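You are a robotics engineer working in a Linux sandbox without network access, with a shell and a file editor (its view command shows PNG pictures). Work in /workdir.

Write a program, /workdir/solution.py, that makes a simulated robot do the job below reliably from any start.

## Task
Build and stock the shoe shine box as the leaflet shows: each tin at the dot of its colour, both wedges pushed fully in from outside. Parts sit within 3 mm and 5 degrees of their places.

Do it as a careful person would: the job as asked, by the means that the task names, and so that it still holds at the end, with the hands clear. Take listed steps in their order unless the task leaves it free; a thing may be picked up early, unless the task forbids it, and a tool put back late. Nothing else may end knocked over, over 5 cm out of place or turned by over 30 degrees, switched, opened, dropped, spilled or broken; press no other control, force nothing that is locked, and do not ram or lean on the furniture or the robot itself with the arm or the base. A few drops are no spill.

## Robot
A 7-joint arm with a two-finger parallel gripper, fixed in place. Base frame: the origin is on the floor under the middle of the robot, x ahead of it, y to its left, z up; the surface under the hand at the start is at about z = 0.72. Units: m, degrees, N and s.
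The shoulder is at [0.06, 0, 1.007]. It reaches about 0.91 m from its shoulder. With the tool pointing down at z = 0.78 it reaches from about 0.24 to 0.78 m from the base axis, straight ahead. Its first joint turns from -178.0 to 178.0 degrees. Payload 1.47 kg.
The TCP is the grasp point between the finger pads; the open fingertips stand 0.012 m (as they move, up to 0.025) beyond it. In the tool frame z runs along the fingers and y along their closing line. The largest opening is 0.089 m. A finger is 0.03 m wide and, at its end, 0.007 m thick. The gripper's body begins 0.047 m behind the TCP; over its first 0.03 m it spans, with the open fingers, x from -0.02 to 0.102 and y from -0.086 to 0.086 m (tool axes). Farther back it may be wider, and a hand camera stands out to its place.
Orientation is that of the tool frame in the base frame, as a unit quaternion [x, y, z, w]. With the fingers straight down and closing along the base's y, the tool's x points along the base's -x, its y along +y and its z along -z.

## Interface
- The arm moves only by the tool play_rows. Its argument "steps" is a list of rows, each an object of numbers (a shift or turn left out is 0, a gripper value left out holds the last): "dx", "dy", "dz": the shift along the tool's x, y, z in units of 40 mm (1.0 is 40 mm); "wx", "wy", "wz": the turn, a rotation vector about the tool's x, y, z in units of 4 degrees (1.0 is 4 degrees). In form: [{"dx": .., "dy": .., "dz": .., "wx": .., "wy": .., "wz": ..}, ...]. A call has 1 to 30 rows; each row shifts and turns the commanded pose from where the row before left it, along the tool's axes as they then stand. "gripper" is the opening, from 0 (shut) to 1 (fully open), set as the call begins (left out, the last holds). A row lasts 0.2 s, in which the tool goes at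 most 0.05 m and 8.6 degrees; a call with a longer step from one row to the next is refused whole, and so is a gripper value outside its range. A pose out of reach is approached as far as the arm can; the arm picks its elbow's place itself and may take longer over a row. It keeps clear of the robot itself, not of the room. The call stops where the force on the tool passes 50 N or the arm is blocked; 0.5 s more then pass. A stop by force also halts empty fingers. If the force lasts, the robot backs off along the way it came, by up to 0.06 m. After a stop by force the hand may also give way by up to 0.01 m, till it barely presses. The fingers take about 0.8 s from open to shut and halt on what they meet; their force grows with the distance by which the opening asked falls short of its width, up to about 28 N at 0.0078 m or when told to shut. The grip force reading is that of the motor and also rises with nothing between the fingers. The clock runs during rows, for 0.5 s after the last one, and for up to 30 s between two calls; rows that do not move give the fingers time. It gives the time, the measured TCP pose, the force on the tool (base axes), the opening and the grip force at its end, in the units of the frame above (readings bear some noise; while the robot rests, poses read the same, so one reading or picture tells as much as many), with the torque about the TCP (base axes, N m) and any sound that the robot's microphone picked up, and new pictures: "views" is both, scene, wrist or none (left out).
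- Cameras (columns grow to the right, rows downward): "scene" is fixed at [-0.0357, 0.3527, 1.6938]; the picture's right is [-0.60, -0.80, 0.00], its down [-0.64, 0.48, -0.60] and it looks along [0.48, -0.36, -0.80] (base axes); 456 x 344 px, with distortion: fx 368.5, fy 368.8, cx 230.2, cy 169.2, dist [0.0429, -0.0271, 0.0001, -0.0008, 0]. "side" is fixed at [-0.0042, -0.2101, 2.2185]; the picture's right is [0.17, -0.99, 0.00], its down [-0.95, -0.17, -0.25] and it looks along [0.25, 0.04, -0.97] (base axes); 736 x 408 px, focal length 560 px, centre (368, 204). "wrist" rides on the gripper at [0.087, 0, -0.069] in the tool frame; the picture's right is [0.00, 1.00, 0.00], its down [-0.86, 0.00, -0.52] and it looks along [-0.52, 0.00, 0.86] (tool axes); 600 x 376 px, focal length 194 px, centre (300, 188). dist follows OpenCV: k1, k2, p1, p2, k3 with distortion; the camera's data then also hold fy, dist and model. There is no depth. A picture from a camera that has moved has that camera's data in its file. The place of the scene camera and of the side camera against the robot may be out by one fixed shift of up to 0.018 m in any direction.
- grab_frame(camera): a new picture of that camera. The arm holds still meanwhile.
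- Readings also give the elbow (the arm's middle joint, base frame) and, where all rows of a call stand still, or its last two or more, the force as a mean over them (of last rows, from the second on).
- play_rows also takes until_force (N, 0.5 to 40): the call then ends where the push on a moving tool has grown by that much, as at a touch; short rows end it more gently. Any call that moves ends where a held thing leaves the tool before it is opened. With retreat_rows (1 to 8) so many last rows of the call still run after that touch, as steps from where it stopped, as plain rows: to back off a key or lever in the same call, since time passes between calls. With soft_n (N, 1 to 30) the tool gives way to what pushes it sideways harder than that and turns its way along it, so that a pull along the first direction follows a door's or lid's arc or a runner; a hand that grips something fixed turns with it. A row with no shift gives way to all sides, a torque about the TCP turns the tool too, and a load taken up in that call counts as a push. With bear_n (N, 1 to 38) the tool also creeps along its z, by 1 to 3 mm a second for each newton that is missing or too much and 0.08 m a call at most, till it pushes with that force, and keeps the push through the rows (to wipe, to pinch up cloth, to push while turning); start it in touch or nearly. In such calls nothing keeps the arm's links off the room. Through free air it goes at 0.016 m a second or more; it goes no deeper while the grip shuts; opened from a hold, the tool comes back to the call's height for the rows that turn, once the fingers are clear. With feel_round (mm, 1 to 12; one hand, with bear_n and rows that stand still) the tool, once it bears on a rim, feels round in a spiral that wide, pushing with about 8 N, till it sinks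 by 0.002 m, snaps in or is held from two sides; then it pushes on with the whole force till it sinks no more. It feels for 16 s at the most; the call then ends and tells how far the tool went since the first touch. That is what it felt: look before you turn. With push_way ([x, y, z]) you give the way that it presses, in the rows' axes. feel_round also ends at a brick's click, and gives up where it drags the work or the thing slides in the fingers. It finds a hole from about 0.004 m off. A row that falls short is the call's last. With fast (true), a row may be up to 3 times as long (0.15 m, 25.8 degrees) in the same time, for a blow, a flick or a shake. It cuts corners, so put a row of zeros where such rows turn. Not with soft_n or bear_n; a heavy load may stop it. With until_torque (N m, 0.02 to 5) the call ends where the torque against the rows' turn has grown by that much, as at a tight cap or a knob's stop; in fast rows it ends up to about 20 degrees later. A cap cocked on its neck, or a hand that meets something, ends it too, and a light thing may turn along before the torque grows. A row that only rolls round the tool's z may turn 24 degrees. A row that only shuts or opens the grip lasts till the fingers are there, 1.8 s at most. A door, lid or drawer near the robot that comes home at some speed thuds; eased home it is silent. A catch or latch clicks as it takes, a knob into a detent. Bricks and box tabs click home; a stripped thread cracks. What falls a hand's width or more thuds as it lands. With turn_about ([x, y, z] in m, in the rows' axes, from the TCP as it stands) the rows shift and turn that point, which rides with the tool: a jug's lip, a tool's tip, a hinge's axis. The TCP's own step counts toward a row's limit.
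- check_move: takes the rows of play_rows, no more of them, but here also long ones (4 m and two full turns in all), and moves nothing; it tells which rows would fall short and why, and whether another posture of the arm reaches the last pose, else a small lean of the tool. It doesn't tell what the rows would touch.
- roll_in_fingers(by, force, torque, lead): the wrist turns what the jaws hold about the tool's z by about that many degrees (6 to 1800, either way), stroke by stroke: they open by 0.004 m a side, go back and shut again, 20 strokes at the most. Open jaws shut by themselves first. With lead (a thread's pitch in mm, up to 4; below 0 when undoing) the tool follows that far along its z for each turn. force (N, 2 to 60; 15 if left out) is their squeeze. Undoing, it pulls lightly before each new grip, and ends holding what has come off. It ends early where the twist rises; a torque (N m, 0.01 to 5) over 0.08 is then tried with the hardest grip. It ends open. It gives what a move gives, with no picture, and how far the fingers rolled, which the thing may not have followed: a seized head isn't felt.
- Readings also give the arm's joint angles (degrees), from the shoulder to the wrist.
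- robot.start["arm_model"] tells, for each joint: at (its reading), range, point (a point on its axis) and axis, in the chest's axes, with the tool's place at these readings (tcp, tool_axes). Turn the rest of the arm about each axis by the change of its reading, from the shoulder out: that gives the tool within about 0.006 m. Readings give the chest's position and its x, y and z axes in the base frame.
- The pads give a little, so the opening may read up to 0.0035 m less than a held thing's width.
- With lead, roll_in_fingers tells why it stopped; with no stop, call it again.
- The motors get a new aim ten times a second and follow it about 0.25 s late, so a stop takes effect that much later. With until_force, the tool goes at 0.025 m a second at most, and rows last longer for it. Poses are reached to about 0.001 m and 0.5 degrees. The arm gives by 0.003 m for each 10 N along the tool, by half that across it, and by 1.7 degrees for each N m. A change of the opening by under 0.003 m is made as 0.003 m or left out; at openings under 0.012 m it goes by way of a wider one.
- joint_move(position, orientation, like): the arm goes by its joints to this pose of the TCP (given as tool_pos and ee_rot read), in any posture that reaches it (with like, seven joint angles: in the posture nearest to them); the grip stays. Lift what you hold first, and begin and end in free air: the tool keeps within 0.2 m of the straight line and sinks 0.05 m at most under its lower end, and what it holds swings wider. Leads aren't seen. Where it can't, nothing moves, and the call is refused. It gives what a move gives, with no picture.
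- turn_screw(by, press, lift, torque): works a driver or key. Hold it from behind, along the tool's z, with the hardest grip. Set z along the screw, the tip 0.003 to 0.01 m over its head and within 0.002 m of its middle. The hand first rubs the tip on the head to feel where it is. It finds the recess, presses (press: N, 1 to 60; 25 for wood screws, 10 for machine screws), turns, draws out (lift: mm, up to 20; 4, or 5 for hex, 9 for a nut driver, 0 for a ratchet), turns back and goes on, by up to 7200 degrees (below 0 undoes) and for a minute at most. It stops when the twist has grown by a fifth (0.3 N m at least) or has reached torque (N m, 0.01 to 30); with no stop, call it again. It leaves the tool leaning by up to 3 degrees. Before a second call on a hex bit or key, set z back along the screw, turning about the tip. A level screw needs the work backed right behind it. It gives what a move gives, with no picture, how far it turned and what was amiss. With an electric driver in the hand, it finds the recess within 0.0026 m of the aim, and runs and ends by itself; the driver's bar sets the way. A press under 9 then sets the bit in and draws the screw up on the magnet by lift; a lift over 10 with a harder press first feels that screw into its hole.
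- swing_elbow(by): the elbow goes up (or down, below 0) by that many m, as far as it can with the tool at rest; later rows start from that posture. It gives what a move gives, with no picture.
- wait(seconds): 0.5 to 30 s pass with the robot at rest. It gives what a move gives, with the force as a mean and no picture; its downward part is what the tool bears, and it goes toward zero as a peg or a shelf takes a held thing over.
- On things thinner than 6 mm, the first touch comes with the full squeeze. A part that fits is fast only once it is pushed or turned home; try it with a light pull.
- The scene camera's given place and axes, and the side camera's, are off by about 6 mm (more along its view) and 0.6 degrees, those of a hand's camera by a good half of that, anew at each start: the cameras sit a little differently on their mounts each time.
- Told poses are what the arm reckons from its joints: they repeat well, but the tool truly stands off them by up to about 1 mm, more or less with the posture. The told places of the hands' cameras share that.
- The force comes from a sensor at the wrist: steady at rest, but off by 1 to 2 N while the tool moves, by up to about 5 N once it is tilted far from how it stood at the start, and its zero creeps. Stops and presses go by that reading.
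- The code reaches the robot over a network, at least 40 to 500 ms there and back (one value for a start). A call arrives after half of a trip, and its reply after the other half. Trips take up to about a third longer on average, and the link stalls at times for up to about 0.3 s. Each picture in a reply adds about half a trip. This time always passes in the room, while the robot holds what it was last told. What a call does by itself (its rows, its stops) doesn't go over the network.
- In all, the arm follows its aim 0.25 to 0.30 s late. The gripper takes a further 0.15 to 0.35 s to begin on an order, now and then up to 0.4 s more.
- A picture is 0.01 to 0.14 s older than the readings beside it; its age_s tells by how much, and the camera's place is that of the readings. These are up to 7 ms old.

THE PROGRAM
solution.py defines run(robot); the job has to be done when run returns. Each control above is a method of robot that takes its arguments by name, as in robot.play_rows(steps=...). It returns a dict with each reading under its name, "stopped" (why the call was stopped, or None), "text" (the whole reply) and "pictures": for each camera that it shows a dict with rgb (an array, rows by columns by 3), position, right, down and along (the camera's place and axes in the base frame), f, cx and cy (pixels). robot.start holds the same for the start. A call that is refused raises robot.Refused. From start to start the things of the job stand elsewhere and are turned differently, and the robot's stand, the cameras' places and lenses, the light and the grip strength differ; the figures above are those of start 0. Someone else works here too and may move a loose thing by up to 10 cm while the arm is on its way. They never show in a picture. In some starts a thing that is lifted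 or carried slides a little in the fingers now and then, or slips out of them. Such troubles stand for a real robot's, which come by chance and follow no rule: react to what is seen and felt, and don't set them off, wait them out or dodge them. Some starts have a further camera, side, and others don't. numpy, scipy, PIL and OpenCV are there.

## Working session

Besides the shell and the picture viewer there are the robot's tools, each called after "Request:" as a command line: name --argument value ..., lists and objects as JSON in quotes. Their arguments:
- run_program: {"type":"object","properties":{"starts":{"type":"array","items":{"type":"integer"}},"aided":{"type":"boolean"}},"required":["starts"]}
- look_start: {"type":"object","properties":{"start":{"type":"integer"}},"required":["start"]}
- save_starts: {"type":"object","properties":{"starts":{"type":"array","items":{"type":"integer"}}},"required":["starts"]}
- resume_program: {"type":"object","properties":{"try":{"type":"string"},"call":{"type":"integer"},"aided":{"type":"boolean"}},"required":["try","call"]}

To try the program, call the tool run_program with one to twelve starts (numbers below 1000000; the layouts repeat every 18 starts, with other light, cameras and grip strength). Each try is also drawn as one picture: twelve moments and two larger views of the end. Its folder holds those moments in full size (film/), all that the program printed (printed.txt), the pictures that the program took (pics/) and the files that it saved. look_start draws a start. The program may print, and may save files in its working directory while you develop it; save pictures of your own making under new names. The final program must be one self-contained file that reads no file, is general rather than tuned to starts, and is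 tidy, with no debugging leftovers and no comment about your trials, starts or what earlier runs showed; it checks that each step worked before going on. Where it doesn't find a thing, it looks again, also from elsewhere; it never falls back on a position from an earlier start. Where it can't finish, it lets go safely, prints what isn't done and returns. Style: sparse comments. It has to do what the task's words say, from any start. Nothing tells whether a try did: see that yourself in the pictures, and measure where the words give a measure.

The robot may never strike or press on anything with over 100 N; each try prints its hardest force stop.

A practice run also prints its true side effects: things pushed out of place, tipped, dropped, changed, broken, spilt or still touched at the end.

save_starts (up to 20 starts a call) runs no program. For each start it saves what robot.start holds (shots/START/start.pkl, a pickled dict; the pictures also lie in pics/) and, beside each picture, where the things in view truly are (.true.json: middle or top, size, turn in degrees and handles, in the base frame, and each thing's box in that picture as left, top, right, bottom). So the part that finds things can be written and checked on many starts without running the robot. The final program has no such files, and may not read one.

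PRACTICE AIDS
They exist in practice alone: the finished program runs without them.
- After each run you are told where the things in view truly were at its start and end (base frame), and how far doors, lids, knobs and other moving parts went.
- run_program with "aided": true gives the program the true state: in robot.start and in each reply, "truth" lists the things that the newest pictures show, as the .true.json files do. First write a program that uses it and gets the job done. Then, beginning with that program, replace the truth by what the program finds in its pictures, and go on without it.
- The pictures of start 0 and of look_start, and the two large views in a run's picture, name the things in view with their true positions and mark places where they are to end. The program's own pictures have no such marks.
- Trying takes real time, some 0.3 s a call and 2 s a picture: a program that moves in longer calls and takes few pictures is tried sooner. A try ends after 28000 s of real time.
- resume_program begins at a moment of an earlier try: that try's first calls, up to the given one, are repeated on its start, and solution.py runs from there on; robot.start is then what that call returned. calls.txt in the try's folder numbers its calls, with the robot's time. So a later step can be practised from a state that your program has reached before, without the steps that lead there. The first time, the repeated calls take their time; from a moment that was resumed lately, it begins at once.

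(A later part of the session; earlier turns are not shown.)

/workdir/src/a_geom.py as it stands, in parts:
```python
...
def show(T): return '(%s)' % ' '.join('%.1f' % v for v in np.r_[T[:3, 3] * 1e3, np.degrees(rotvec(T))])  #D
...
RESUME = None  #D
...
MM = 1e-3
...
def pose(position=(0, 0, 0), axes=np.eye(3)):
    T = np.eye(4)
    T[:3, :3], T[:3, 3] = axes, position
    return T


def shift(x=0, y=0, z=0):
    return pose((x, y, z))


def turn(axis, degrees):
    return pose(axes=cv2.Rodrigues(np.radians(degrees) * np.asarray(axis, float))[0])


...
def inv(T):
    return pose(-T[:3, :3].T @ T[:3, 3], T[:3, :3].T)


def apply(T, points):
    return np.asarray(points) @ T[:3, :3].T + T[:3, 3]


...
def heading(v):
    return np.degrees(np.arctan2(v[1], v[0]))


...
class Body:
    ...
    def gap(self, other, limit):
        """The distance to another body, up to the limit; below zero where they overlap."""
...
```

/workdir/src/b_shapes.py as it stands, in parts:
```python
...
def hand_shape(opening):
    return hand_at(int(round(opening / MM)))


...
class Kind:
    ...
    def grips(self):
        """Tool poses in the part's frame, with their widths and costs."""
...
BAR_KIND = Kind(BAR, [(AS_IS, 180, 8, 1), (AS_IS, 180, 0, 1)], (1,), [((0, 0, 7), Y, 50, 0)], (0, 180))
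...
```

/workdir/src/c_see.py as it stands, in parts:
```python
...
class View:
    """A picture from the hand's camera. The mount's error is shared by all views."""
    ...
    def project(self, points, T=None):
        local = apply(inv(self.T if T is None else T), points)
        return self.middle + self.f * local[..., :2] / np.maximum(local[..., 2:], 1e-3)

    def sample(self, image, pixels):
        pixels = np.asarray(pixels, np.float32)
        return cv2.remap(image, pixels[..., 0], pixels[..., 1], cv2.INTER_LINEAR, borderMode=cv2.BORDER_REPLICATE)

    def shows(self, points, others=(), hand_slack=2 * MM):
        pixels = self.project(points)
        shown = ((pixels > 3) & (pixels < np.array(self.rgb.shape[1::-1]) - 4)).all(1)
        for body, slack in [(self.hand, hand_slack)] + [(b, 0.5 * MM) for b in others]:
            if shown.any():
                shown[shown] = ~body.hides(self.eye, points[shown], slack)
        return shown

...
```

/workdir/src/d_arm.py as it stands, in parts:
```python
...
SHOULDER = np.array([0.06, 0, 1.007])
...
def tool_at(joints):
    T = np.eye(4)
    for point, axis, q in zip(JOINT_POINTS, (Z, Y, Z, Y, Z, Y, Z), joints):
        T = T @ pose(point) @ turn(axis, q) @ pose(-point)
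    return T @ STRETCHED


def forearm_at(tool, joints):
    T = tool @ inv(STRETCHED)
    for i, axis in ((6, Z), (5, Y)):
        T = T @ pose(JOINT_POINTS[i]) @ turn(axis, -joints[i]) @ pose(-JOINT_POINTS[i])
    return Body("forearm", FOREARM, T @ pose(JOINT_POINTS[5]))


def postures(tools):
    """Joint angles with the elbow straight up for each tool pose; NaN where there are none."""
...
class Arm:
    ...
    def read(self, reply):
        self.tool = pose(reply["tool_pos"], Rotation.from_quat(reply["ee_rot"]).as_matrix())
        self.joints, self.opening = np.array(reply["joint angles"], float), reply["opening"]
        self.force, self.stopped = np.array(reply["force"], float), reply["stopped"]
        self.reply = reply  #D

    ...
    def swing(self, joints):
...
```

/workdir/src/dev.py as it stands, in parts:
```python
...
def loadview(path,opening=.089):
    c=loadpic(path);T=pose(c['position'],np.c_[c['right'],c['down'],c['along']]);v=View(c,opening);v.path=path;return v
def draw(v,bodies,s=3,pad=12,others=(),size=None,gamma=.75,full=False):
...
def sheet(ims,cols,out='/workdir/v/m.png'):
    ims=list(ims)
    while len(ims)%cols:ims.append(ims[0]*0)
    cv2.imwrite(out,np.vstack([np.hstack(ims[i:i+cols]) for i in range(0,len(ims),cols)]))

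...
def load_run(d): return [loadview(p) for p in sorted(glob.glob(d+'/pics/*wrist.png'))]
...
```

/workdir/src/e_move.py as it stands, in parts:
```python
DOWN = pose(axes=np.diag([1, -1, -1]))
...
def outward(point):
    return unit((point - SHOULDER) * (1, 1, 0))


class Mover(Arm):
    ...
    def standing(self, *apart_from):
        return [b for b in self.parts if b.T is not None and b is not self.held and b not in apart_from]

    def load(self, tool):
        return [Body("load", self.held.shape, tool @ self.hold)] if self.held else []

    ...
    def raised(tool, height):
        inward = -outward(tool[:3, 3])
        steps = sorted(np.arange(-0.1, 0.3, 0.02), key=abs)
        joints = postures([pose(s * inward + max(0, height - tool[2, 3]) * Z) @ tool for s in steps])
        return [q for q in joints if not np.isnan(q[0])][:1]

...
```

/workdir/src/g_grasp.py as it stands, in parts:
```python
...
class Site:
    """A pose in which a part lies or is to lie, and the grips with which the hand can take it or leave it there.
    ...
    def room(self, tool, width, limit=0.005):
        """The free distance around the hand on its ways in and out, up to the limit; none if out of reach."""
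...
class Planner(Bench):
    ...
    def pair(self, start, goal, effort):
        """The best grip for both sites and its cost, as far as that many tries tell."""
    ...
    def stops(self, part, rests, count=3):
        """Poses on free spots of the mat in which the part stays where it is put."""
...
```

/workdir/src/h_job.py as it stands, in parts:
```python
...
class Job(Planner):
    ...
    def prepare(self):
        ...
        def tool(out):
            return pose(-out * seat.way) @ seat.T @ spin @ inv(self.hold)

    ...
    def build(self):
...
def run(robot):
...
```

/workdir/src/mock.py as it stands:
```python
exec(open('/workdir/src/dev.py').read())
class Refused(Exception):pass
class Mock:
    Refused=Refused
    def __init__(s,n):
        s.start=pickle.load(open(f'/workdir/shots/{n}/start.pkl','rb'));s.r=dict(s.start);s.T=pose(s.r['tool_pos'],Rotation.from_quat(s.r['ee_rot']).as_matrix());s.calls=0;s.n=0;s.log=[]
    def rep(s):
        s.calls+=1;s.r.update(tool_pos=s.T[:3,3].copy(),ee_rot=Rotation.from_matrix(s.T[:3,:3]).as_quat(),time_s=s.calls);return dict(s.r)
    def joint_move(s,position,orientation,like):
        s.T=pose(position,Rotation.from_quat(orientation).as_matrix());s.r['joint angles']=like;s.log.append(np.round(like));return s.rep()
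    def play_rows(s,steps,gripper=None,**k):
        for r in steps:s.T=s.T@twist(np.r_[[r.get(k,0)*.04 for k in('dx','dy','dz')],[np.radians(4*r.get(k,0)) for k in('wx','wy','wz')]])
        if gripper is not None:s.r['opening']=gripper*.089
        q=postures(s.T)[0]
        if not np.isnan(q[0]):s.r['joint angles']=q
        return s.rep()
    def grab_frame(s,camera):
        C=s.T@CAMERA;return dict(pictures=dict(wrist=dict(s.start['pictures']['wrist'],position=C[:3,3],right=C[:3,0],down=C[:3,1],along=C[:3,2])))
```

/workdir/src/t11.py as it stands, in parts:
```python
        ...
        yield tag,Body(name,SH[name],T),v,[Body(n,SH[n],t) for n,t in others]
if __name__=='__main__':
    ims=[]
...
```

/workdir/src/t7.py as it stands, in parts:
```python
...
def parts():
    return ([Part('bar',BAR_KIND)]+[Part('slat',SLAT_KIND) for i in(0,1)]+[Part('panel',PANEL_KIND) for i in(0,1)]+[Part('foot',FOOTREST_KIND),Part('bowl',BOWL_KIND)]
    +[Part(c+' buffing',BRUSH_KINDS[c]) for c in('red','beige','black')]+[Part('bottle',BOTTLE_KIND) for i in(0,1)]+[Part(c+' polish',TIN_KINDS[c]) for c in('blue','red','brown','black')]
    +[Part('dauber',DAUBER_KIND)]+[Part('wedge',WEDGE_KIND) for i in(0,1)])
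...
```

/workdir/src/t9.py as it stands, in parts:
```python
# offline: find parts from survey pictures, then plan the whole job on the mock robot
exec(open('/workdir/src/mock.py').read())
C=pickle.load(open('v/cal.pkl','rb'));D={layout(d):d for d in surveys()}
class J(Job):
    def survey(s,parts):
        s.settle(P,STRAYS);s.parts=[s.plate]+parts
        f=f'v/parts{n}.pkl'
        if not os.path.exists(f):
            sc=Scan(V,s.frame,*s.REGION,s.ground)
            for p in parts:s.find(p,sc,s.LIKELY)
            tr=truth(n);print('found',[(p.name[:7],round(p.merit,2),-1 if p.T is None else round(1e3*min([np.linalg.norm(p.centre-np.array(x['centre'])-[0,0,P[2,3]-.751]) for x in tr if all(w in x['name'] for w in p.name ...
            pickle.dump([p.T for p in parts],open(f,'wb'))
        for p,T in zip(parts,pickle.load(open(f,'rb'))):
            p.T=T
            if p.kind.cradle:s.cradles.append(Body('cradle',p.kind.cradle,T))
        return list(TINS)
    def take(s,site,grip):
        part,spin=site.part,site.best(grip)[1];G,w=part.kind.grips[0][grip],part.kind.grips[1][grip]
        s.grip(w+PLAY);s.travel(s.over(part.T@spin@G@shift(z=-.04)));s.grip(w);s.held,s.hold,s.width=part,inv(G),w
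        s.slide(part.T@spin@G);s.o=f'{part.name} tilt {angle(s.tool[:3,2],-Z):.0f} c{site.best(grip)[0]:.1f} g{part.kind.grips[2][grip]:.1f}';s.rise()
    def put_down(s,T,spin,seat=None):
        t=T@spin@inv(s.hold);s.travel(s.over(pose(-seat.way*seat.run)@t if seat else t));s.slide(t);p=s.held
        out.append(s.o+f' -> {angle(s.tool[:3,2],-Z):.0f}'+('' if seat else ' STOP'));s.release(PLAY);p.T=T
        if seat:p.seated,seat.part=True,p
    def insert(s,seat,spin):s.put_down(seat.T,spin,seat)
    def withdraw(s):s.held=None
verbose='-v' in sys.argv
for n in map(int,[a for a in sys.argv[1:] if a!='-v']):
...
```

View /workdir/v/m.png

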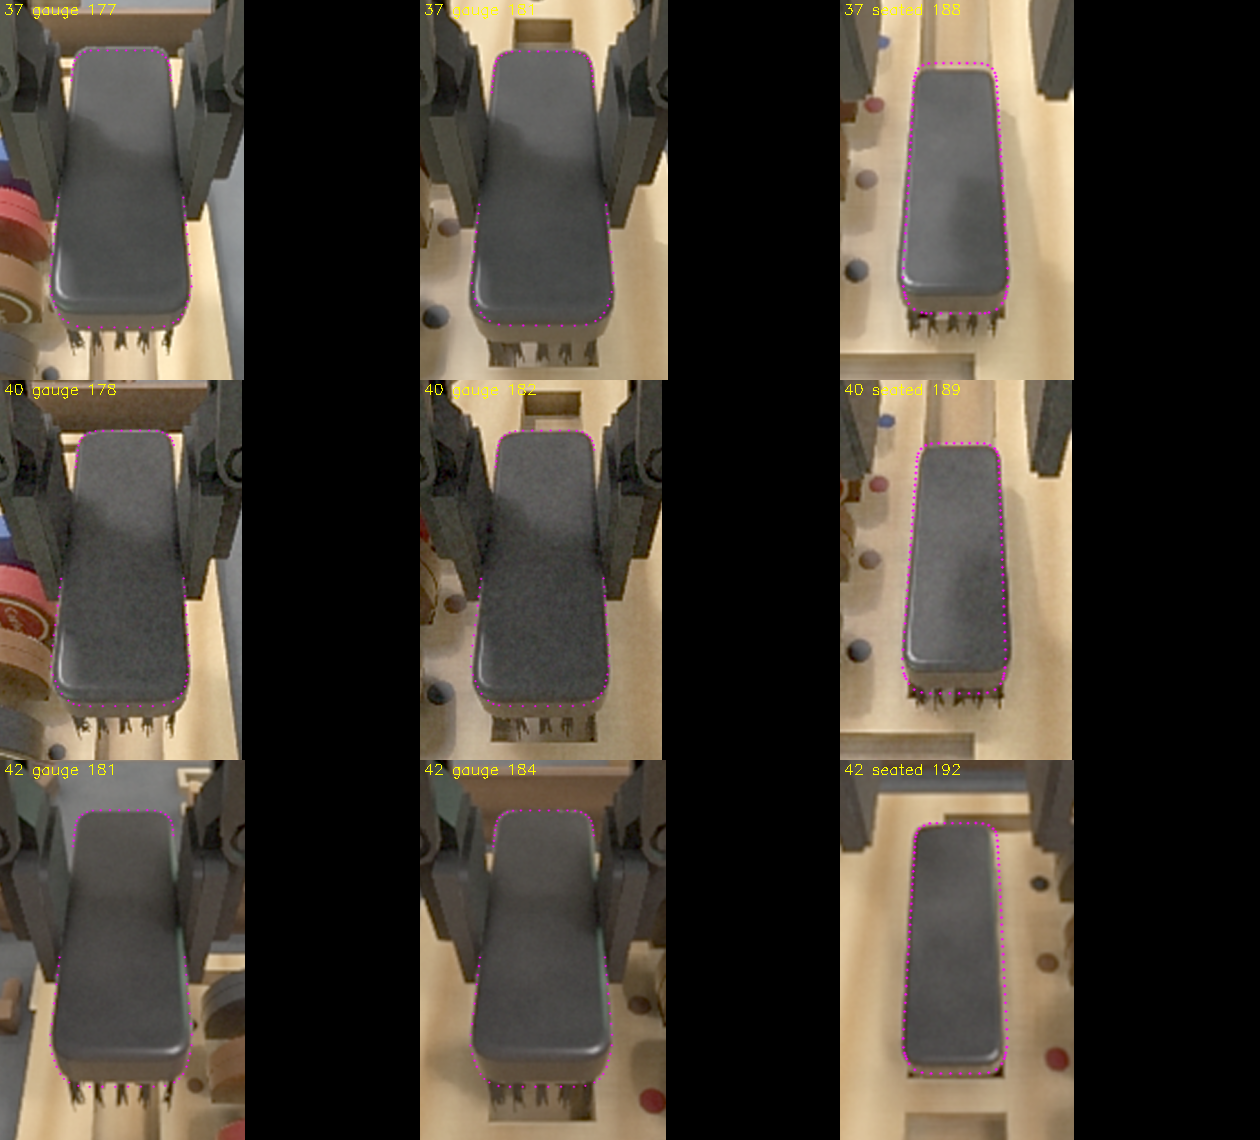

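```bash
cd /workdir; for s in 37 40 41 42 43 50 52; do awk -v s=$s '/^take/{n=$2" "$3; t=$(NF-2)} /SLID/{print s, n, "tilt", t, $0}' runs/014_start$s/log.txt; done | cut -c1-170; echo; for s in 37 40 41 42 43 50 52; do echo -n "$s: "; awk '/^take/{n=substr($2,1,3) substr($3,1,1)} /^  insert/{gsub(/[()]/,""); printf "%s %s/%s ", n, $10, ($14=="free"?$17:$16)} /^  feel/{gsub(/[()]/,""); printf "F%s ", $4}' runs/014_start$s/log.txt; echo; done; echo; awk '/^take dauber/{p=1} p{print} /TROUBLE/{if(p)exit}' runs/014_start37/log.txt | cut -c1-200
```

```text
37 black tin tilt 1   gauge 0.26 (-0.0 0.0 0.0 0.0 -0.0 0.0) 0.42 (0.9 -0.0 3.4 -0.0 -0.1 0.0) 4.4 SLID
37 black brush tilt 4   gauge 0.54 (-0.0 -0.1 -0.0 -0.0 -0.0 0.0) 0.75 (-3.7 -0.1 1.2 -0.0 0.6 -0.0) 4.6 SLID
41 blue tin tilt 1   gauge 0.3 (0.0 -0.1 -0.0 -0.0 -0.0 -0.0) 0.46 (0.5 -0.1 4.5 -0.0 -0.0 -0.0) 4.9 SLID
41 black brush tilt 0   gauge 0.57 (0.0 -0.1 0.0 -0.0 0.0 0.0) 0.75 (-3.1 -0.0 0.8 -0.0 1.3 -0.0) 4.3 SLID
52 black brush tilt 47   gauge 0.28 (-0.0 0.0 -0.0 0.0 0.0 -0.0) 0.68 (-0.0 -0.1 6.4 -0.0 1.1 -0.0) 7.1 SLID
52 wedge grip tilt 1   gauge 0.28 (-0.0 -0.0 0.0 0.0 0.0 0.0) 0.7 (-4.2 -0.1 -1.2 0.0 10.0 0.0) 4.8 SLID

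37: blat 1.0/1.0 brot -1.4/-1.5 redt -1.4/-1.5 blut -1.5/-1.6 blab 13.4/2.7 beib -0.2/-1.0 botg 12.3/-0.2 botg -0.1/-0.2 daug 13.3/12.9 F10.5 daug 10.7/9.9 F4.6 endp -0.0/-0.0 
40: blat -0.5/-0.6 brot 0.0/0.0 redt 13.6/-0.5 blut -1.0/-1.1 blab 15.0/4.3 beib 2.4/2.3 
41: blat -0.3/-0.3 brot -1.1/-1.1 redt -0.0/-0.0 blut 0.6/0.6 blab 13.8/2.6 beib 0.2/-0.3 botg 11.9/0.4 botg -0.9/-1.0 daug -1.7/-1.8 endp -0.1/-0.2 endp -0.4/-0.4 slag -0.3/-0.3 slag -0.2/-0.3 
42: blat -0.1/-0.3 brot -0.8/-0.9 redt -0.2/-0.3 blut -0.8/-0.9 blab -0.2/-0.9 beib 0.5/0.1 botg 11.8/-0.8 botg -0.2/-0.2 daug -0.6/-0.9 endp -0.0/-0.0 endp 10.6/0.3 slag -0.8/-0.8 slag 0.3/0.3 topb 36.5/36.5 F35.8 topb 36.2/36.0 F35.2 topb 0.3/-0.5 
43: blat -0.2/-0.2 brot -0.6/-0.5 redt 13.8/14.0 F-0.2 blut -0.8/-0.9 blab 13.4/3.5 beib 0.6/0.3 botg 0.0/-0.1 botg 11.3/-0.5 daug -1.1/-1.0 endp -0.1/-0.3 endp -0.2/-0.2 slag 0.0/-0.1 slag 0.4/0.1 
50: blat -0.3/-0.4 brot -1.0/-1.1 redt -0.4/-0.5 blut -0.8/-0.8 blab 14.1/3.2 beib 0.3/-0.1 botg 11.9/11.7 F-0.3 botg 0.3/0.1 daug -0.9/-0.8 endp -0.1/-0.1 endp -0.3/-0.3 slag -0.3/-0.3 slag 0.0/-0.1 topb 33.3/0.5 foog 1.0/1.1 
52: blat -2.4/-2.5 brot -1.4/-1.4 redt -0.9/-1.3 blut -1.8/-1.8 blab 2.3/2.1 beib 0.7/0.6 botg -0.1/-0.1 botg 13.6/13.3 F0.8 daug -0.3/-0.5 endp 2.5/2.4 endp 10.9/10.2 F-0.7 slag -0.4/-0.6 slag 0.3/0.3 topb 0.8/0.7 

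take dauber grip (2.8 0.0 88.6 178.5 0.0 -23.5) tilt 13 t 516.4
  confirm 0.68 (0.4 -1.0 -0.1 0.1 -0.5 0.0)
  confirm 0.39 (0.1 -0.0 -0.0 -0.1 -0.1 -0.2)
  gauge 0.63 (-0.0 0.0 -0.0 -0.0 0.0 0.0) 0.74 (0.6 0.0 -0.9 -0.0 -2.2 0.0) 1.8 
  anchor 0.94 (-0.2 -1.0 -0.2 -0.0 0.0 -0.0)
  gauge 0.55 (-0.0 0.0 -0.0 -0.0 0.0 0.0) 0.69 (0.7 0.0 -0.7 -0.0 -3.4 0.0) 2.6 
  anchor 0.95 (0.5 0.1 -0.1 0.0 0.0 -0.0)
  insert (-0.8 0.2 17.9 0.2 -0.0 0.2) (-0.1 0.1 13.3 0.2 -0.2 0.2)  (1.8 0.2 12.9 0.0 -0.5 0.1)  
  feel (1.8 0.1 10.5 0.2 -0.4 1.0) [0.9 1.9 6.5] None 570.5
  gauge 0.31 (-0.0 -0.1 0.0 0.0 0.0 -0.0) 0.39 (-2.5 -0.1 -0.0 0.0 3.8 -0.0) 2.1 
  anchor 0.95 (-0.5 0.0 -0.0 -0.0 0.0 0.0)
  insert (-2.8 -0.3 14.1 -0.3 0.6 -1.0) (-3.0 0.0 10.7 -0.1 0.7 -0.9)  (1.2 -0.3 9.9 -0.2 0.1 -0.9)  
  feel (4.1 -1.0 4.6 -0.2 -0.1 -0.3) [1.3 0.5 8.2] None 594.9
  seated 0.24 (0.5 -0.1 -0.9 0.4 0.7 0.0)
state 299 600.2
plan end panel [0, 1] 2.1 effort 0 2
take end panel grip (-0.0 0.0 153.9 0.0 180.0 0.0) tilt 0 t 600.2
  confirm 0.84 (-0.8 0.4 0.0 0.0 -0.1 -0.0)
  confirm 0.88 (0.6 -0.1 -0.0 -0.1 -0.1 0.1)
  gauge 0.66 (-0.1 -0.1 -0.0 0.0 -0.0 -0.1) 0.7 (2.0 -0.1 -2.3 0.0 -0.2 -0.0) 2.0 
  anchor 0.83 (-0.2 -0.3 0.1 -0.0 -0.0 -0.0)
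  gauge 0.59 (-0.1 0.1 -0.1 0.0 0.0 -0.0) 0.74 (2.1 0.1 -2.3 0.0 -0.4 -0.0) 1.7 
  anchor 0.86 (0.1 0.1 0.1 -0.0 0.0 0.0)
  insert (0.5 0.4 17.3 0.1 0.2 -0.1) (-0.3 0.3 -0.0 0.1 0.2 0.1)  (-0.3 0.4 -0.0 0.2 0.1 0.1) free 
  seated 0.86 (-0.4 -0.0 -1.1 0.1 -0.1 -0.2)
state 321 637.4
plan end panel [0, 1] 2.12 effort 0 2
take end panel grip (-0.0 0.0 153.9 180.0 -0.0 0.0) tilt 0 t 637.4
  confirm 0.88 (-0.6 -0.3 -0.0 -0.2 0.1 0.1)
  confirm 0.86 (-0.2 0.9 -0.0 0.3 -0.0 -0.3)
  gauge 0.51 (0.0 0.0 0.0 -0.0 -0.0 -0.0) 0.64 (0.5 0.0 -0.2 -0.0 1.1 0.0) 3.0 
  anchor 0.9 (0.0 -0.1 -0.0 0.0 0.0 0.0)
TROUBLE the hand met something on its way 663.2 334 stopped in row 7: the force on the tool changed by as much as was asked; the commanded pose now lies on the row's line, as far along as the tool got
```

```bash
cd /workdir; grep -A3 '^aside' runs/014_start41/log.txt runs/014_start42/log.txt | cut -c1-160| grep aside; grep -B6 -m1 'free way' runs/014_start40/log.txt | cut -c1-200;  awk '/^take wedge/{p=1} p{print}' runs/014_start52/log.txt | grep -v '^state\|anchor' | cut -c1-150 | head -60
```

```text
runs/014_start41/log.txt:aside top bar inf inf 2
runs/014_start42/log.txt:aside wedge inf inf 36
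runs/014_start42/log.txt:aside wedge inf inf 36
runs/014_start42/log.txt:aside top bar inf 2.237192782737073 2
runs/014_start42/log.txt:aside wedge inf inf 36
  seated 0.85 (0.3 -0.0 -0.3 -0.2 -1.1 0.2)
state 186 299.8
plan bottle [0, 1] 2.9 effort 0 2
take bottle grip (-3.0 0.0 58.9 178.5 0.0 -23.5) tilt 15 t 299.8
  confirm 0.91 (0.7 0.8 0.0 0.2 -0.1 -0.1)
  confirm 0.75 (0.1 0.4 -0.0 0.1 -0.1 -0.1)
TROUBLE there is no free way 318.4 196 None [-0.4 -0.2 -0.9]
take wedge grip (-26.0 0.0 28.0 0.0 180.0 0.0) tilt 0 t 920.2
  confirm 0.57 (-0.6 -0.2 -0.0 0.0 0.1 -0.2)
  confirm 0.39 (-0.5 -0.1 -0.0 -0.1 0.1 -0.2)
  gauge 0.39 (-0.0 -0.0 -0.1 0.0 0.0 0.0) 0.44 (-0.5 -0.0 -0.2 0.0 0.2 0.0) 0.4 
TROUBLE the hand met something on its way 949.3 497 stopped in row 4: the force on the tool changed by as much as was asked; the commanded pose now li
  gauge 0.1 (-0.0 0.0 -0.0 -0.0 0.0 -0.0) 0.14 (0.2 0.0 -0.8 0.0 0.1 -0.0) 0.7 
  put down (-0.3 0.8 0.1 0.1 -0.1 -0.3)
  lies 0.54 (-0.8 -0.7 -0.0 -0.7 0.6 -1.1)
plan wedge [0, 1] 5.51 effort 0 2
take wedge grip (-26.0 0.0 28.0 0.0 180.0 0.0) tilt 1 t 969.4
  confirm 0.43 (0.3 -0.1 0.0 0.0 0.0 -0.4)
  confirm 0.0 (0.6 -0.5 0.0 0.0 -0.0 0.0)
TROUBLE the wedge is not where it was 977.1 513 None [ 0.4 -0.4  0. ]
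plan wedge [0, 1] 5.86 effort 0 2
take wedge grip (-26.0 0.0 35.5 180.0 -0.0 0.0) tilt 8 t 980.9
  confirm 0.14 (2.5 -0.7 0.2 0.0 0.0 -0.3)
TROUBLE the wedge is not where it was 992.0 522 None [ 0.2 -0.4 -0.2]
sought wedge 0.7927377051749802 (-130.3 217.6 -22.5 0.1 1.4 -35.6)
sought wedge 0.45864582663871833 False
plan wedge [0, 1] 4.99 effort 0 2
take wedge grip (-26.0 0.0 28.0 0.0 180.0 0.0) tilt 1 t 1009.6
  confirm 0.38 (0.3 -0.4 0.0 0.0 -0.0 -0.6)
  confirm 0.4 (-0.0 0.0 0.0 0.0 0.0 -0.4)
  gauge 0.67 (-0.1 -0.0 -0.1 0.0 -0.0 0.0) 0.77 (-0.2 -0.0 0.0 -0.0 -0.6 -0.0) 0.7 
  gauge 0.57 (-0.0 0.0 -0.0 -0.0 -0.0 -0.0) 0.69 (-0.3 -0.0 0.7 0.0 -1.1 0.0) 0.6 
  gauge 0.66 (-0.0 -0.0 -0.0 -0.0 -0.0 -0.0) 0.75 (-0.3 -0.1 0.8 0.0 -1.1 0.0) 0.5 
  gauge 0.28 (-0.0 -0.0 0.0 0.0 0.0 0.0) 0.7 (-4.2 -0.1 -1.2 0.0 10.0 0.0) 4.8 SLID
TROUBLE the wedge does not go in 1054.9 559 None [ 0.5 -0.1 -0.7]
  gauge 0.09 (-0.0 -0.0 0.0 -0.0 -0.0 0.0) 0.08 (0.8 -0.0 -0.0 -0.0 -1.9 -0.0) 0.4 
  put down (0.6 0.4 1.3 -0.1 -0.1 0.1)
  lies 0.29 (0.1 -0.6 0.0 -0.8 -0.2 -0.3)
sought wedge 0.7639334820100094 (-131.1 217.9 -22.1 0.6 2.6 -36.2)
sought wedge 0.6310837583529456 (-74.7 164.4 -19.1 84.6 -0.1 0.9)
plan wedge [0, 1] 4.71 effort 0 2
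take wedge grip (-26.0 0.0 28.0 0.0 180.0 0.0) tilt 3 t 1085.1
  confirm 0.41 (0.2 -0.2 0.0 -0.0 -0.2 0.0)
  confirm 0.41 (-0.0 -0.1 0.0 -0.0 -0.0 0.6)
  gauge 0.52 (-0.0 -0.1 -0.0 0.0 -0.0 0.0) 0.79 (0.1 -0.2 0.1 0.0 -1.2 0.0) 1.0 
  gauge 0.52 (-0.0 -0.1 -0.0 0.0 -0.0 0.0) 0.75 (-0.1 -0.1 0.7 0.0 -1.6 0.0) 0.9 
  gauge 0.71 (0.0 -0.1 0.0 0.0 0.0 0.0) 0.72 (-1.2 -0.1 1.2 0.0 -0.1 0.0) 0.2 
  gauge 0.6 (-0.0 -0.0 -0.0 -0.0 -0.0 0.0) 0.73 (-0.5 -0.1 1.1 0.0 -1.4 0.0) 0.6 
TROUBLE the wedge does not go in 1130.8 602 None [-0.5 -3.7  2.1]
  gauge 0.13 (0.0 0.0 0.0 -0.0 -0.0 0.0) 0.28 (-1.1 0.0 -1.3 -0.0 4.9 -0.0) 2.3 
  put down (-0.1 0.2 6.0 -0.2 -0.1 -0.2)
  lies 0.47 (-0.2 -0.8 -0.0 -0.9 -1.4 -0.7)
TROUBLE no grip gets the wedge to its place 1148.8 613 None [ 0.3 -0.3 -0.2]
TROUBLE no grip gets the wedge to its place 1152.7 615 None [ 0.5 -0.5 -0.2]
TROUBLE no grip gets the wedge to its place 1155.7 617 None [ 0.5 -0.4 -0.4]
TROUBLE no grip gets the wedge to its place 1158.8 619 None [ 0.4 -0.3 -0.3]
time 1161.9 cpu 89
```

```bash
cd /workdir; export OMP_NUM_THREADS=1 OPENBLAS_NUM_THREADS=1
cat > src/t12.py <<'E'
# offline: restore a state of a run and plan on from there on the mock: t12.py run n
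exec(open('/workdir/src/mock.py').read())
src=open('/workdir/src/t9.py').read();exec(src[src.index('class J(Job)'):src.index('verbose=')]);del J.survey
def resume(run,n=None):
    global RESUME,out
    L=[eval(l) for l in open(f'/workdir/runs/{run}/states.txt')];RESUME=[s for s in L if n is None or s['n']==n][0];out=[]
    j=J(Mock(int(run.split('start')[1])%18));j.prepare();j.swing(postures(j.aim)[0]);return j
def rel(j,T):return show(inv(j.frame)@T)
if __name__=='__main__':
    j=resume(sys.argv[1],int(sys.argv[2]) if len(sys.argv)>2 else None)
    try:j.build()
    except Trouble as e:print('STOPPED',e)
    print('; '.join(out))
E
cat > /tmp/d.py <<'E'
__name__='x';exec(open('/workdir/src/t12.py').read())
for n in range(18):
    j=Job(Mock(n));b=heading(outward(j.tool[:3,3]));g=pose(SHOULDER)@turn(Z,b)@shift(.42,0,.08)@turn(Y,-15)@DOWN
    try:r=len(j.route(g))
    except Trouble as e:r=e
    print(n,show(j.tool),j.joints,round(j.room(j.joints,.1),3),postures(g)[0].round(),r)
j=resume('014_start40',186)
R=j.route
def route(goal):
    try:return R(goal)
    except Trouble:
        print(j.joints.round(),postures(goal)[0].round(),show(j.tool),show(goal),j.room(j.joints,.05),j.room(postures(goal)[0],.05));print([j.raised(j.tool,j.tool[2,3]+h) for h in (.03,.12,.25)],[j.raised(goal,j.tool[2,3]+h) for h in (.03,.12,.25)]);raise SystemExit
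j.route=route;j.build()
E
python /tmp/d.py 2>&1 | cut -c1-330
```

```text
0 (455.0 86.1 1071.8 0.2 180.0 0.2) [  92.5  -38.2  -58.3  112.8  -31.7   89.7 -139.1] 0.1 [ 12. -23.  -0. 125.   0.  64.   0.] 1
1 (211.1 398.4 1018.7 0.0 180.0 0.0) [  68.8   -9.9    0.5  119.1    0.    70.8 -110.8] 0.1 [ 69. -23.  -0. 125.  -0.  64.   0.] 1
2 (137.0 430.3 1025.7 0.2 -179.9 -0.0) [  78.2   -7.9    1.6  115.9    0.3   72.1 -100.4] 0.1 [ 80. -23.  -0. 125.   0.  64.  -0.] 1
3 (398.2 355.7 1060.3 0.0 180.0 0.0) [  45.1    2.2    1.4   99.    -0.1   78.8 -133.5] 0.1 [ 46. -23.  -0. 125.  -0.  64.   0.] 1
4 (456.9 72.6 1045.1 0.0 180.0 0.0) [  92.1  -41.5  -60.1  116.9  -35.    87.4 -138.6] 0.1 [ 10. -23.  -0. 125.   0.  64.   0.] 1
5 (451.5 -102.0 1065.7 0.0 180.0 0.0) [-99.6 -43.4  59.5 113.1  36.3  92.  132.9] 0.1 [-15. -23.  -0. 125.  -0.  64.   0.] 1
6 (411.1 165.6 1000.2 0.0 180.0 0.0) [  73.1  -23.4  -41.7  128.2  -16.3   70.4 -140.6] 0.098 [ 25. -23.  -0. 125.  -0.  64.  -0.] 1
7 (256.1 344.4 1069.2 0.2 -179.8 -0.0) [  60.2  -16.     0.   116.7    0.2   79.5 -119.9] 0.1 [ 60. -23.  -0. 125.   0.  64.   0.] 1
8 (390.6 31.5 1065.0 0.2 180.0 0.0) [  74.7  -49.   -45.   125.3  -32.3   93.1 -140.6] 0.1 [  5. -23.  -0. 125.  -0.  64.  -0.] 1
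9 (404.1 298.4 1050.0 0.0 180.0 -0.2) [  41.4   -4.7   -0.5  108.4   -0.1   76.3 -139. ] 0.1 [ 41. -23.  -0. 125.   0.  64.  -0.] 1
10 (389.6 38.8 1076.2 0.0 180.0 0.0) [  75.6  -48.   -44.1  123.5  -31.3   94.4 -140. ] 0.1 [  7. -23.  -0. 125.  -0.  64.   0.] 1
11 (392.4 159.3 1072.8 0.0 179.9 0.0) [  74.2  -28.7  -37.5  120.1  -17.2   83.6 -137.8] 0.1 [ 26. -23.  -0. 125.  -0.  64.   0.] 1
12 (310.1 326.8 999.8 0.2 -180.0 -0.0) [  52.   -12.3    0.5  124.5    0.1   67.8 -127.6] 0.098 [ 53. -23.  -0. 125.   0.  64.  -0.] 1
13 (408.5 50.0 1076.1 0.0 180.0 -0.4) [  81.7  -46.4  -48.1  120.3  -32.9   94.1 -138.5] 0.1 [  8. -23.  -0. 125.   0.  64.   0.] 1
14 (309.0 -344.2 987.6 0.0 180.0 0.0) [-52.   -9.2  -2.  123.5  -0.3  65.7 126.2] 0.085 [-54. -23.  -0. 125.  -0.  64.   0.] 1
15 (448.5 114.7 1026.2 0.0 180.0 0.0) [  96.2  -39.5  -61.2  119.7  -34.2   83.3 -133.8] 0.1 [ 16. -23.  -0. 125.  -0.  64.   0.] 1
16 (428.1 149.1 1007.5 0.0 180.0 0.0) [  70.5  -21.4  -42.4  125.6  -15.1   71.2 -144.8] 0.1 [ 22. -23.  -0. 125.  -0.  64.   0.] 1
17 (394.8 147.4 1061.5 0.0 179.9 0.0) [  73.5  -30.2  -38.5  122.6  -18.5   82.2 -138.4] 0.1 [ 24. -23.  -0. 125.   0.  64.  -0.] 1
plan bottle [0, 1] 2.9 effort 0 2
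[15. 50.  0. 50. 15. 84. 74.] [42. 27.  0. 92. -1. 76. -3.] (690.5 234.5 926.6 -147.6 87.3 19.5) (453.9 348.6 889.4 159.7 66.4 -21.1) 0.021235280803292955 0.024953754067254204
[[array([15.15 , 51.763,  0.   , 42.307, 14.479, 89.715, 75.813])], [array([14.613, 41.151,  0.   , 45.633, 14.55 , 96.903, 77.12 ])], [array([ 13.246,  29.857,   0.   ,  41.342,  15.534, 112.306,  79.949])]] [[array([41.913, 24.129,  0.   , 84.877, -0.879, 86.064, -3.044])], [array([ 41.943,  24.582,   0.   ,  69.476,  -0.886, 
```

Request:
save_starts --starts '[39]'

```text
shots/39: start.pkl, pics/000_scene.true.json, pics/000_wrist.true.json, pics/000_side.true.json
```

```bash
cd /workdir; export OMP_NUM_THREADS=1 OPENBLAS_NUM_THREADS=1; cat > /tmp/d.py <<'E'
__name__='x';exec(open('/workdir/src/t12.py').read())
def why(j,stops):
    for a,b in zip(stops,stops[1:]):
        o=[]
        for q in np.linspace(a,b,9):
            t=tool_at(q);mv=[Body("hand",hand_shape(j.opening),t),forearm_at(t,q)]+j.load(t)
            g=min((x.gap(y,.06),x.name,y.name) for x in mv for y in j.standing()+j.fixtures+[j.floor]);o.append(f'{g[0]*1e3:.0f}{g[1][:2]}-{g[2][:3]}')
        print(' '.join(o))
j=Job(Mock(39));b=heading(outward(j.tool[:3,3]));g=pose(SHOULDER)@turn(Z,b)@shift(.42,0,.08)@turn(Y,-15)@DOWN
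print(show(j.tool),j.joints,postures(g)[0].round(),show(tool_at(j.joints)));why(j,[j.joints,postures(g)[0]])
j=resume('014_start40',186)
R=j.route
def route(goal):
    try:return R(goal)
    except Trouble:
        for h in(.03,.12,.25):
            why(j,[j.joints]+j.raised(j.tool,j.tool[2,3]+h)+j.raised(goal,j.tool[2,3]+h)+[postures(goal)[0]]);print()
        raise SystemExit
j.route=route;j.build()
E
python /tmp/d.py 2>&1 | cut -c1-330
```

```text
(463.0 -2.2 976.2 0.2 -180.0 -0.0) [  87.3   60.7 -114.3  124.4   52.7   91.1  136. ] [ -0. -23.  -0. 125.   0.  64.  -0.] (463.0 -2.7 976.2 -0.1 179.9 0.0)
60fo-col -6ha-flo -63ha-flo -84ha-flo -82ha-flo -42ha-flo 22ha-flo 60fo-col 60fo-col
plan bottle [0, 1] 2.9 effort 0 2
21ha-end 24ha-end 25lo-end 25lo-end 25lo-end 25lo-end 25lo-end 25lo-end 25lo-end
25lo-end 15lo-end 16lo-end 33lo-end 55ha-end 60fo-bas 60fo-bas 60fo-bas 60fo-bas
60fo-bas 60fo-bas 60fo-bas 60fo-bas 58lo-flo 50lo-flo 42lo-flo 33lo-flo 25lo-flo

21ha-end 23lo-end 22lo-end 30lo-end 46lo-end 60fo-bas 60fo-bas 60fo-bas 60fo-bas
60fo-bas 60fo-bas 60fo-bas 60fo-bas 60fo-bas 60fo-bas 60fo-bas 60fo-bas 60fo-bas
60fo-bas 60fo-bas 60fo-bas 60fo-bas 60fo-bas 60fo-bas 60fo-bas 44lo-flo 25lo-flo

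21ha-end 21lo-end 52lo-end 60fo-bas 60fo-bas 60fo-bas 60fo-bas 60fo-bas 60fo-bas
60fo-bas 60fo-bas 60fo-bas 60fo-bas 60fo-bas 60fo-bas 60fo-bas 60fo-bas 60fo-bas
60fo-bas 60fo-bas 60fo-bas 60fo-bas 60fo-bas 60fo-bas 60fo-bas 60fo-bas 25lo-flo
```

```bash
cd /workdir; export OMP_NUM_THREADS=1 OPENBLAS_NUM_THREADS=1; cat > /tmp/d.py <<'E'
__name__='x';exec(open('/workdir/src/t12.py').read())
def ortho(j,paths,xs,ys,z,pitch=.001):
    x,y=np.meshgrid(np.arange(xs[1],xs[0],-pitch),np.arange(ys[1],ys[0],-pitch),indexing='ij');P=apply(j.frame,np.dstack([x,y,z+0*x]));best=np.zeros(x.shape);im=np.zeros(x.shape+(3,),'u1')
    for p in paths:
        v=loadview(p);w=v.shows(P.reshape(-1,3)).reshape(x.shape)/np.linalg.norm(P-v.eye,axis=2);s=v.sample(v.rgb,v.project(P));im[w>best]=s[w>best];best=np.maximum(best,w)
    return (255*(im[...,::-1]/255)**.7).astype('u1')
j=resume('014_start42');ims=[ortho(j,sorted(glob.glob('runs/014_start42/pics/*wrist.png'))[2:16],(-.22,.24),(-.62,.5),-.016)]
print([(p.name,rel(j,p.T)) for p in j.parts if p.name in('wedge','footrest','top bar','bowl','red brush')])
j=resume('014_start50');ims.append(ortho(j,sorted(glob.glob('runs/014_start50/pics/*wrist.png'))[-6:],(-.22,.24),(-.62,.5),-.014))
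sheet(ims,1)
j=resume('014_start41',359 if 0 else [eval(l)['n'] for l in open('runs/014_start41/states.txt')][-1]);bar=j.parts[1];print(rel(j,bar.T))
for d in range(0,40,5):
    s=Site(j,bar,j.frame@shift(d*MM)@inv(j.frame)@bar.T);c,g=j.pair(s,s,300);print(d,round(c,2),g is not None and show(BAR_KIND.grips[0][g]))
E
python /tmp/d.py 2>&1 | cut -c1-400
```

```text
[('top bar', '(147.0 0.1 -13.8 -0.0 -0.1 90.0)'), ('footrest', '(-144.1 348.0 -21.1 0.9 0.1 66.5)'), ('bowl', '(86.0 -574.5 -28.3 0.3 -0.8 178.8)'), ('red brush', '(-70.9 -584.2 -28.3 0.5 4.0 96.8)'), ('wedge', '(-108.5 130.0 -22.2 0.4 0.4 91.3)'), ('wedge', '(86.3 -317.6 -21.8 -1.2 0.4 26.8)')]
(146.8 -0.4 -14.0 -0.1 -0.1 90.0)
0 inf False
5 4.17 (-0.0 0.0 28.1 180.0 -0.0 0.0)
10 0.67 (-0.0 0.0 20.6 180.0 -0.0 0.0)
15 0.67 (-0.0 0.0 20.6 0.0 180.0 0.0)
20 0.67 (-0.0 0.0 20.6 180.0 -0.0 0.0)
25 0.67 (-0.0 0.0 20.6 0.0 180.0 0.0)
30 0.67 (-0.0 0.0 20.6 180.0 -0.0 0.0)
35 0.67 (-0.0 0.0 20.6 180.0 -0.0 0.0)
```

View /workdir/v/m.png

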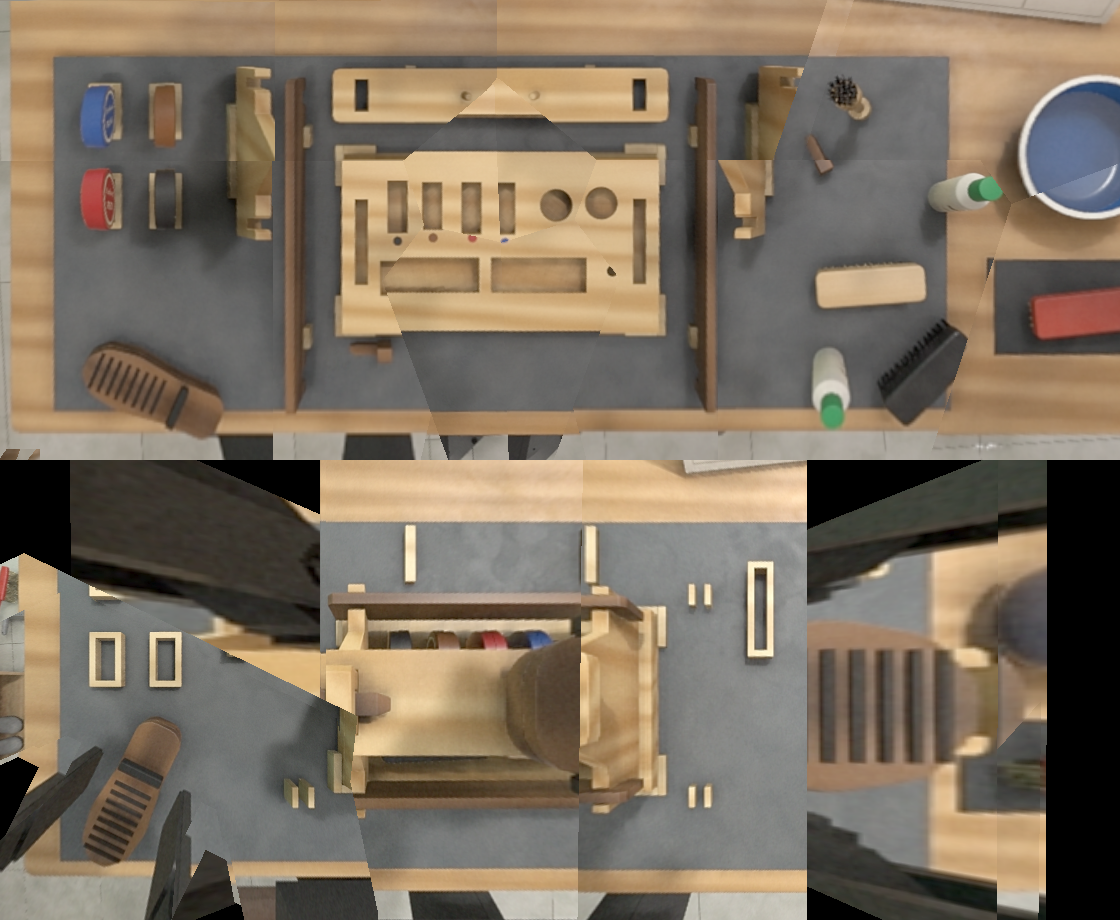

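```bash
cd /workdir; export OMP_NUM_THREADS=1 OPENBLAS_NUM_THREADS=1; cat > /tmp/d.py <<'E'
__name__='x';exec(open('/workdir/src/mock.py').read())
src=open('/workdir/src/t9.py').read();exec(src[src.index('C=pickle'):src.index('verbose=')])
ims=[]
for n,name,near in[(2,'wedge',(-190,146)),(9,'wedge',(-181,296)),(11,'wedge',(-181,278)),(10,'beige brush',(148,-489)),(12,'bottle',(-54,-491)),(15,'top bar',(185,14)),(15,'beige brush',(34,-428)),(15,'bottle',(-51,-492)),(5,'bottle',(-75,-501)),(17,'bottle',(-77,-469)),(16,'black brush',(-127,-490)),(1,'bottle',(53,-486))]:
    V=load_run(D[n])[3:];P,View.mount=C[n];j=J(Mock(n));j.prepare();c=apply(j.frame,(near[0]*MM,near[1]*MM,-.015))
    ps=[p for p in j.parts if p.name==name and p.T is not None and np.linalg.norm(p.centre-c)<.05]
    v=min([v for v in V if v.shows(c[None])[0]],key=lambda v:np.linalg.norm(v.eye-c));u=v.project(c);r=(20 if name=='wedge' else 130 if 'bar' in name else 55)*1.3
    im=draw(v,ps or [j.plate],full=True,s=4,gamma=.6)[::-1,::-1];im=cv2.getRectSubPix(np.ascontiguousarray(im),(int(8*r),int(8*r)),tuple(4*u));im=cv2.resize(im[::-1,::-1],(320,320),interpolation=cv2.INTER_AREA);cv2.putText(im,f'{n} {name}',(3,14),0,.5,(0,255,255),1);ims.append(im)
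    print(n,name,[(show(inv(j.frame)@p.T),(inv(j.frame)@p.T)[2,:3].round(2),round((p.bottom-j.frame[2,3])*1e3,1)) for p in ps])
sheet(ims,4)
E
python /tmp/d.py 2>&1 | cut -c1-400
```

```text
2 wedge [('(-186.8 146.1 -31.1 -0.7 0.2 -83.0)', array([ 0.  , -0.01,  1.  ]), np.float64(-31.2))]
9 wedge [('(-182.6 287.1 -19.3 -90.7 -3.7 -20.9)', array([ 0.27, -0.96, -0.  ]), np.float64(-31.4))]
11 wedge [('(-181.3 268.8 -18.9 -90.7 -10.2 -14.5)', array([ 0.27, -0.96, -0.02]), np.float64(-31.2))]
10 beige brush [('(145.9 -472.3 -15.6 86.0 2.7 11.4)', array([0.09, 0.99, 0.07]), np.float64(-34.3))]
12 bottle [('(-65.5 -453.1 -15.8 54.7 75.6 -57.8)', array([-1.  , -0.02,  0.03]), np.float64(-30.8))]
15 top bar []
15 beige brush [('(40.3 -407.4 0.1 95.2 -11.8 -10.4)', array([ 0. ,  1. , -0.1]), np.float64(-19.6))]
15 bottle [('(-58.7 -453.7 -16.1 58.5 72.6 -59.7)', array([-1.  ,  0.01,  0.04]), np.float64(-31.1))]
5 bottle [('(-72.2 -469.4 -20.7 44.3 44.4 -87.0)', array([-0.83, -0.04,  0.56]), np.float64(-32.6))]
17 bottle [('(-76.4 -467.7 -31.0 0.5 -0.0 178.5)', array([ 0.01, -0.  ,  1.  ]), np.float64(-31.1))]
16 black brush [('(-122.6 -471.4 -12.3 85.0 -7.5 -6.8)', array([0.01, 1.  , 0.08]), np.float64(-27.5))]
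1 bottle [('(83.6 -459.3 -17.0 101.5 37.8 -102.4)', array([-1.  ,  0.03,  0.02]), np.float64(-32.0))]
```

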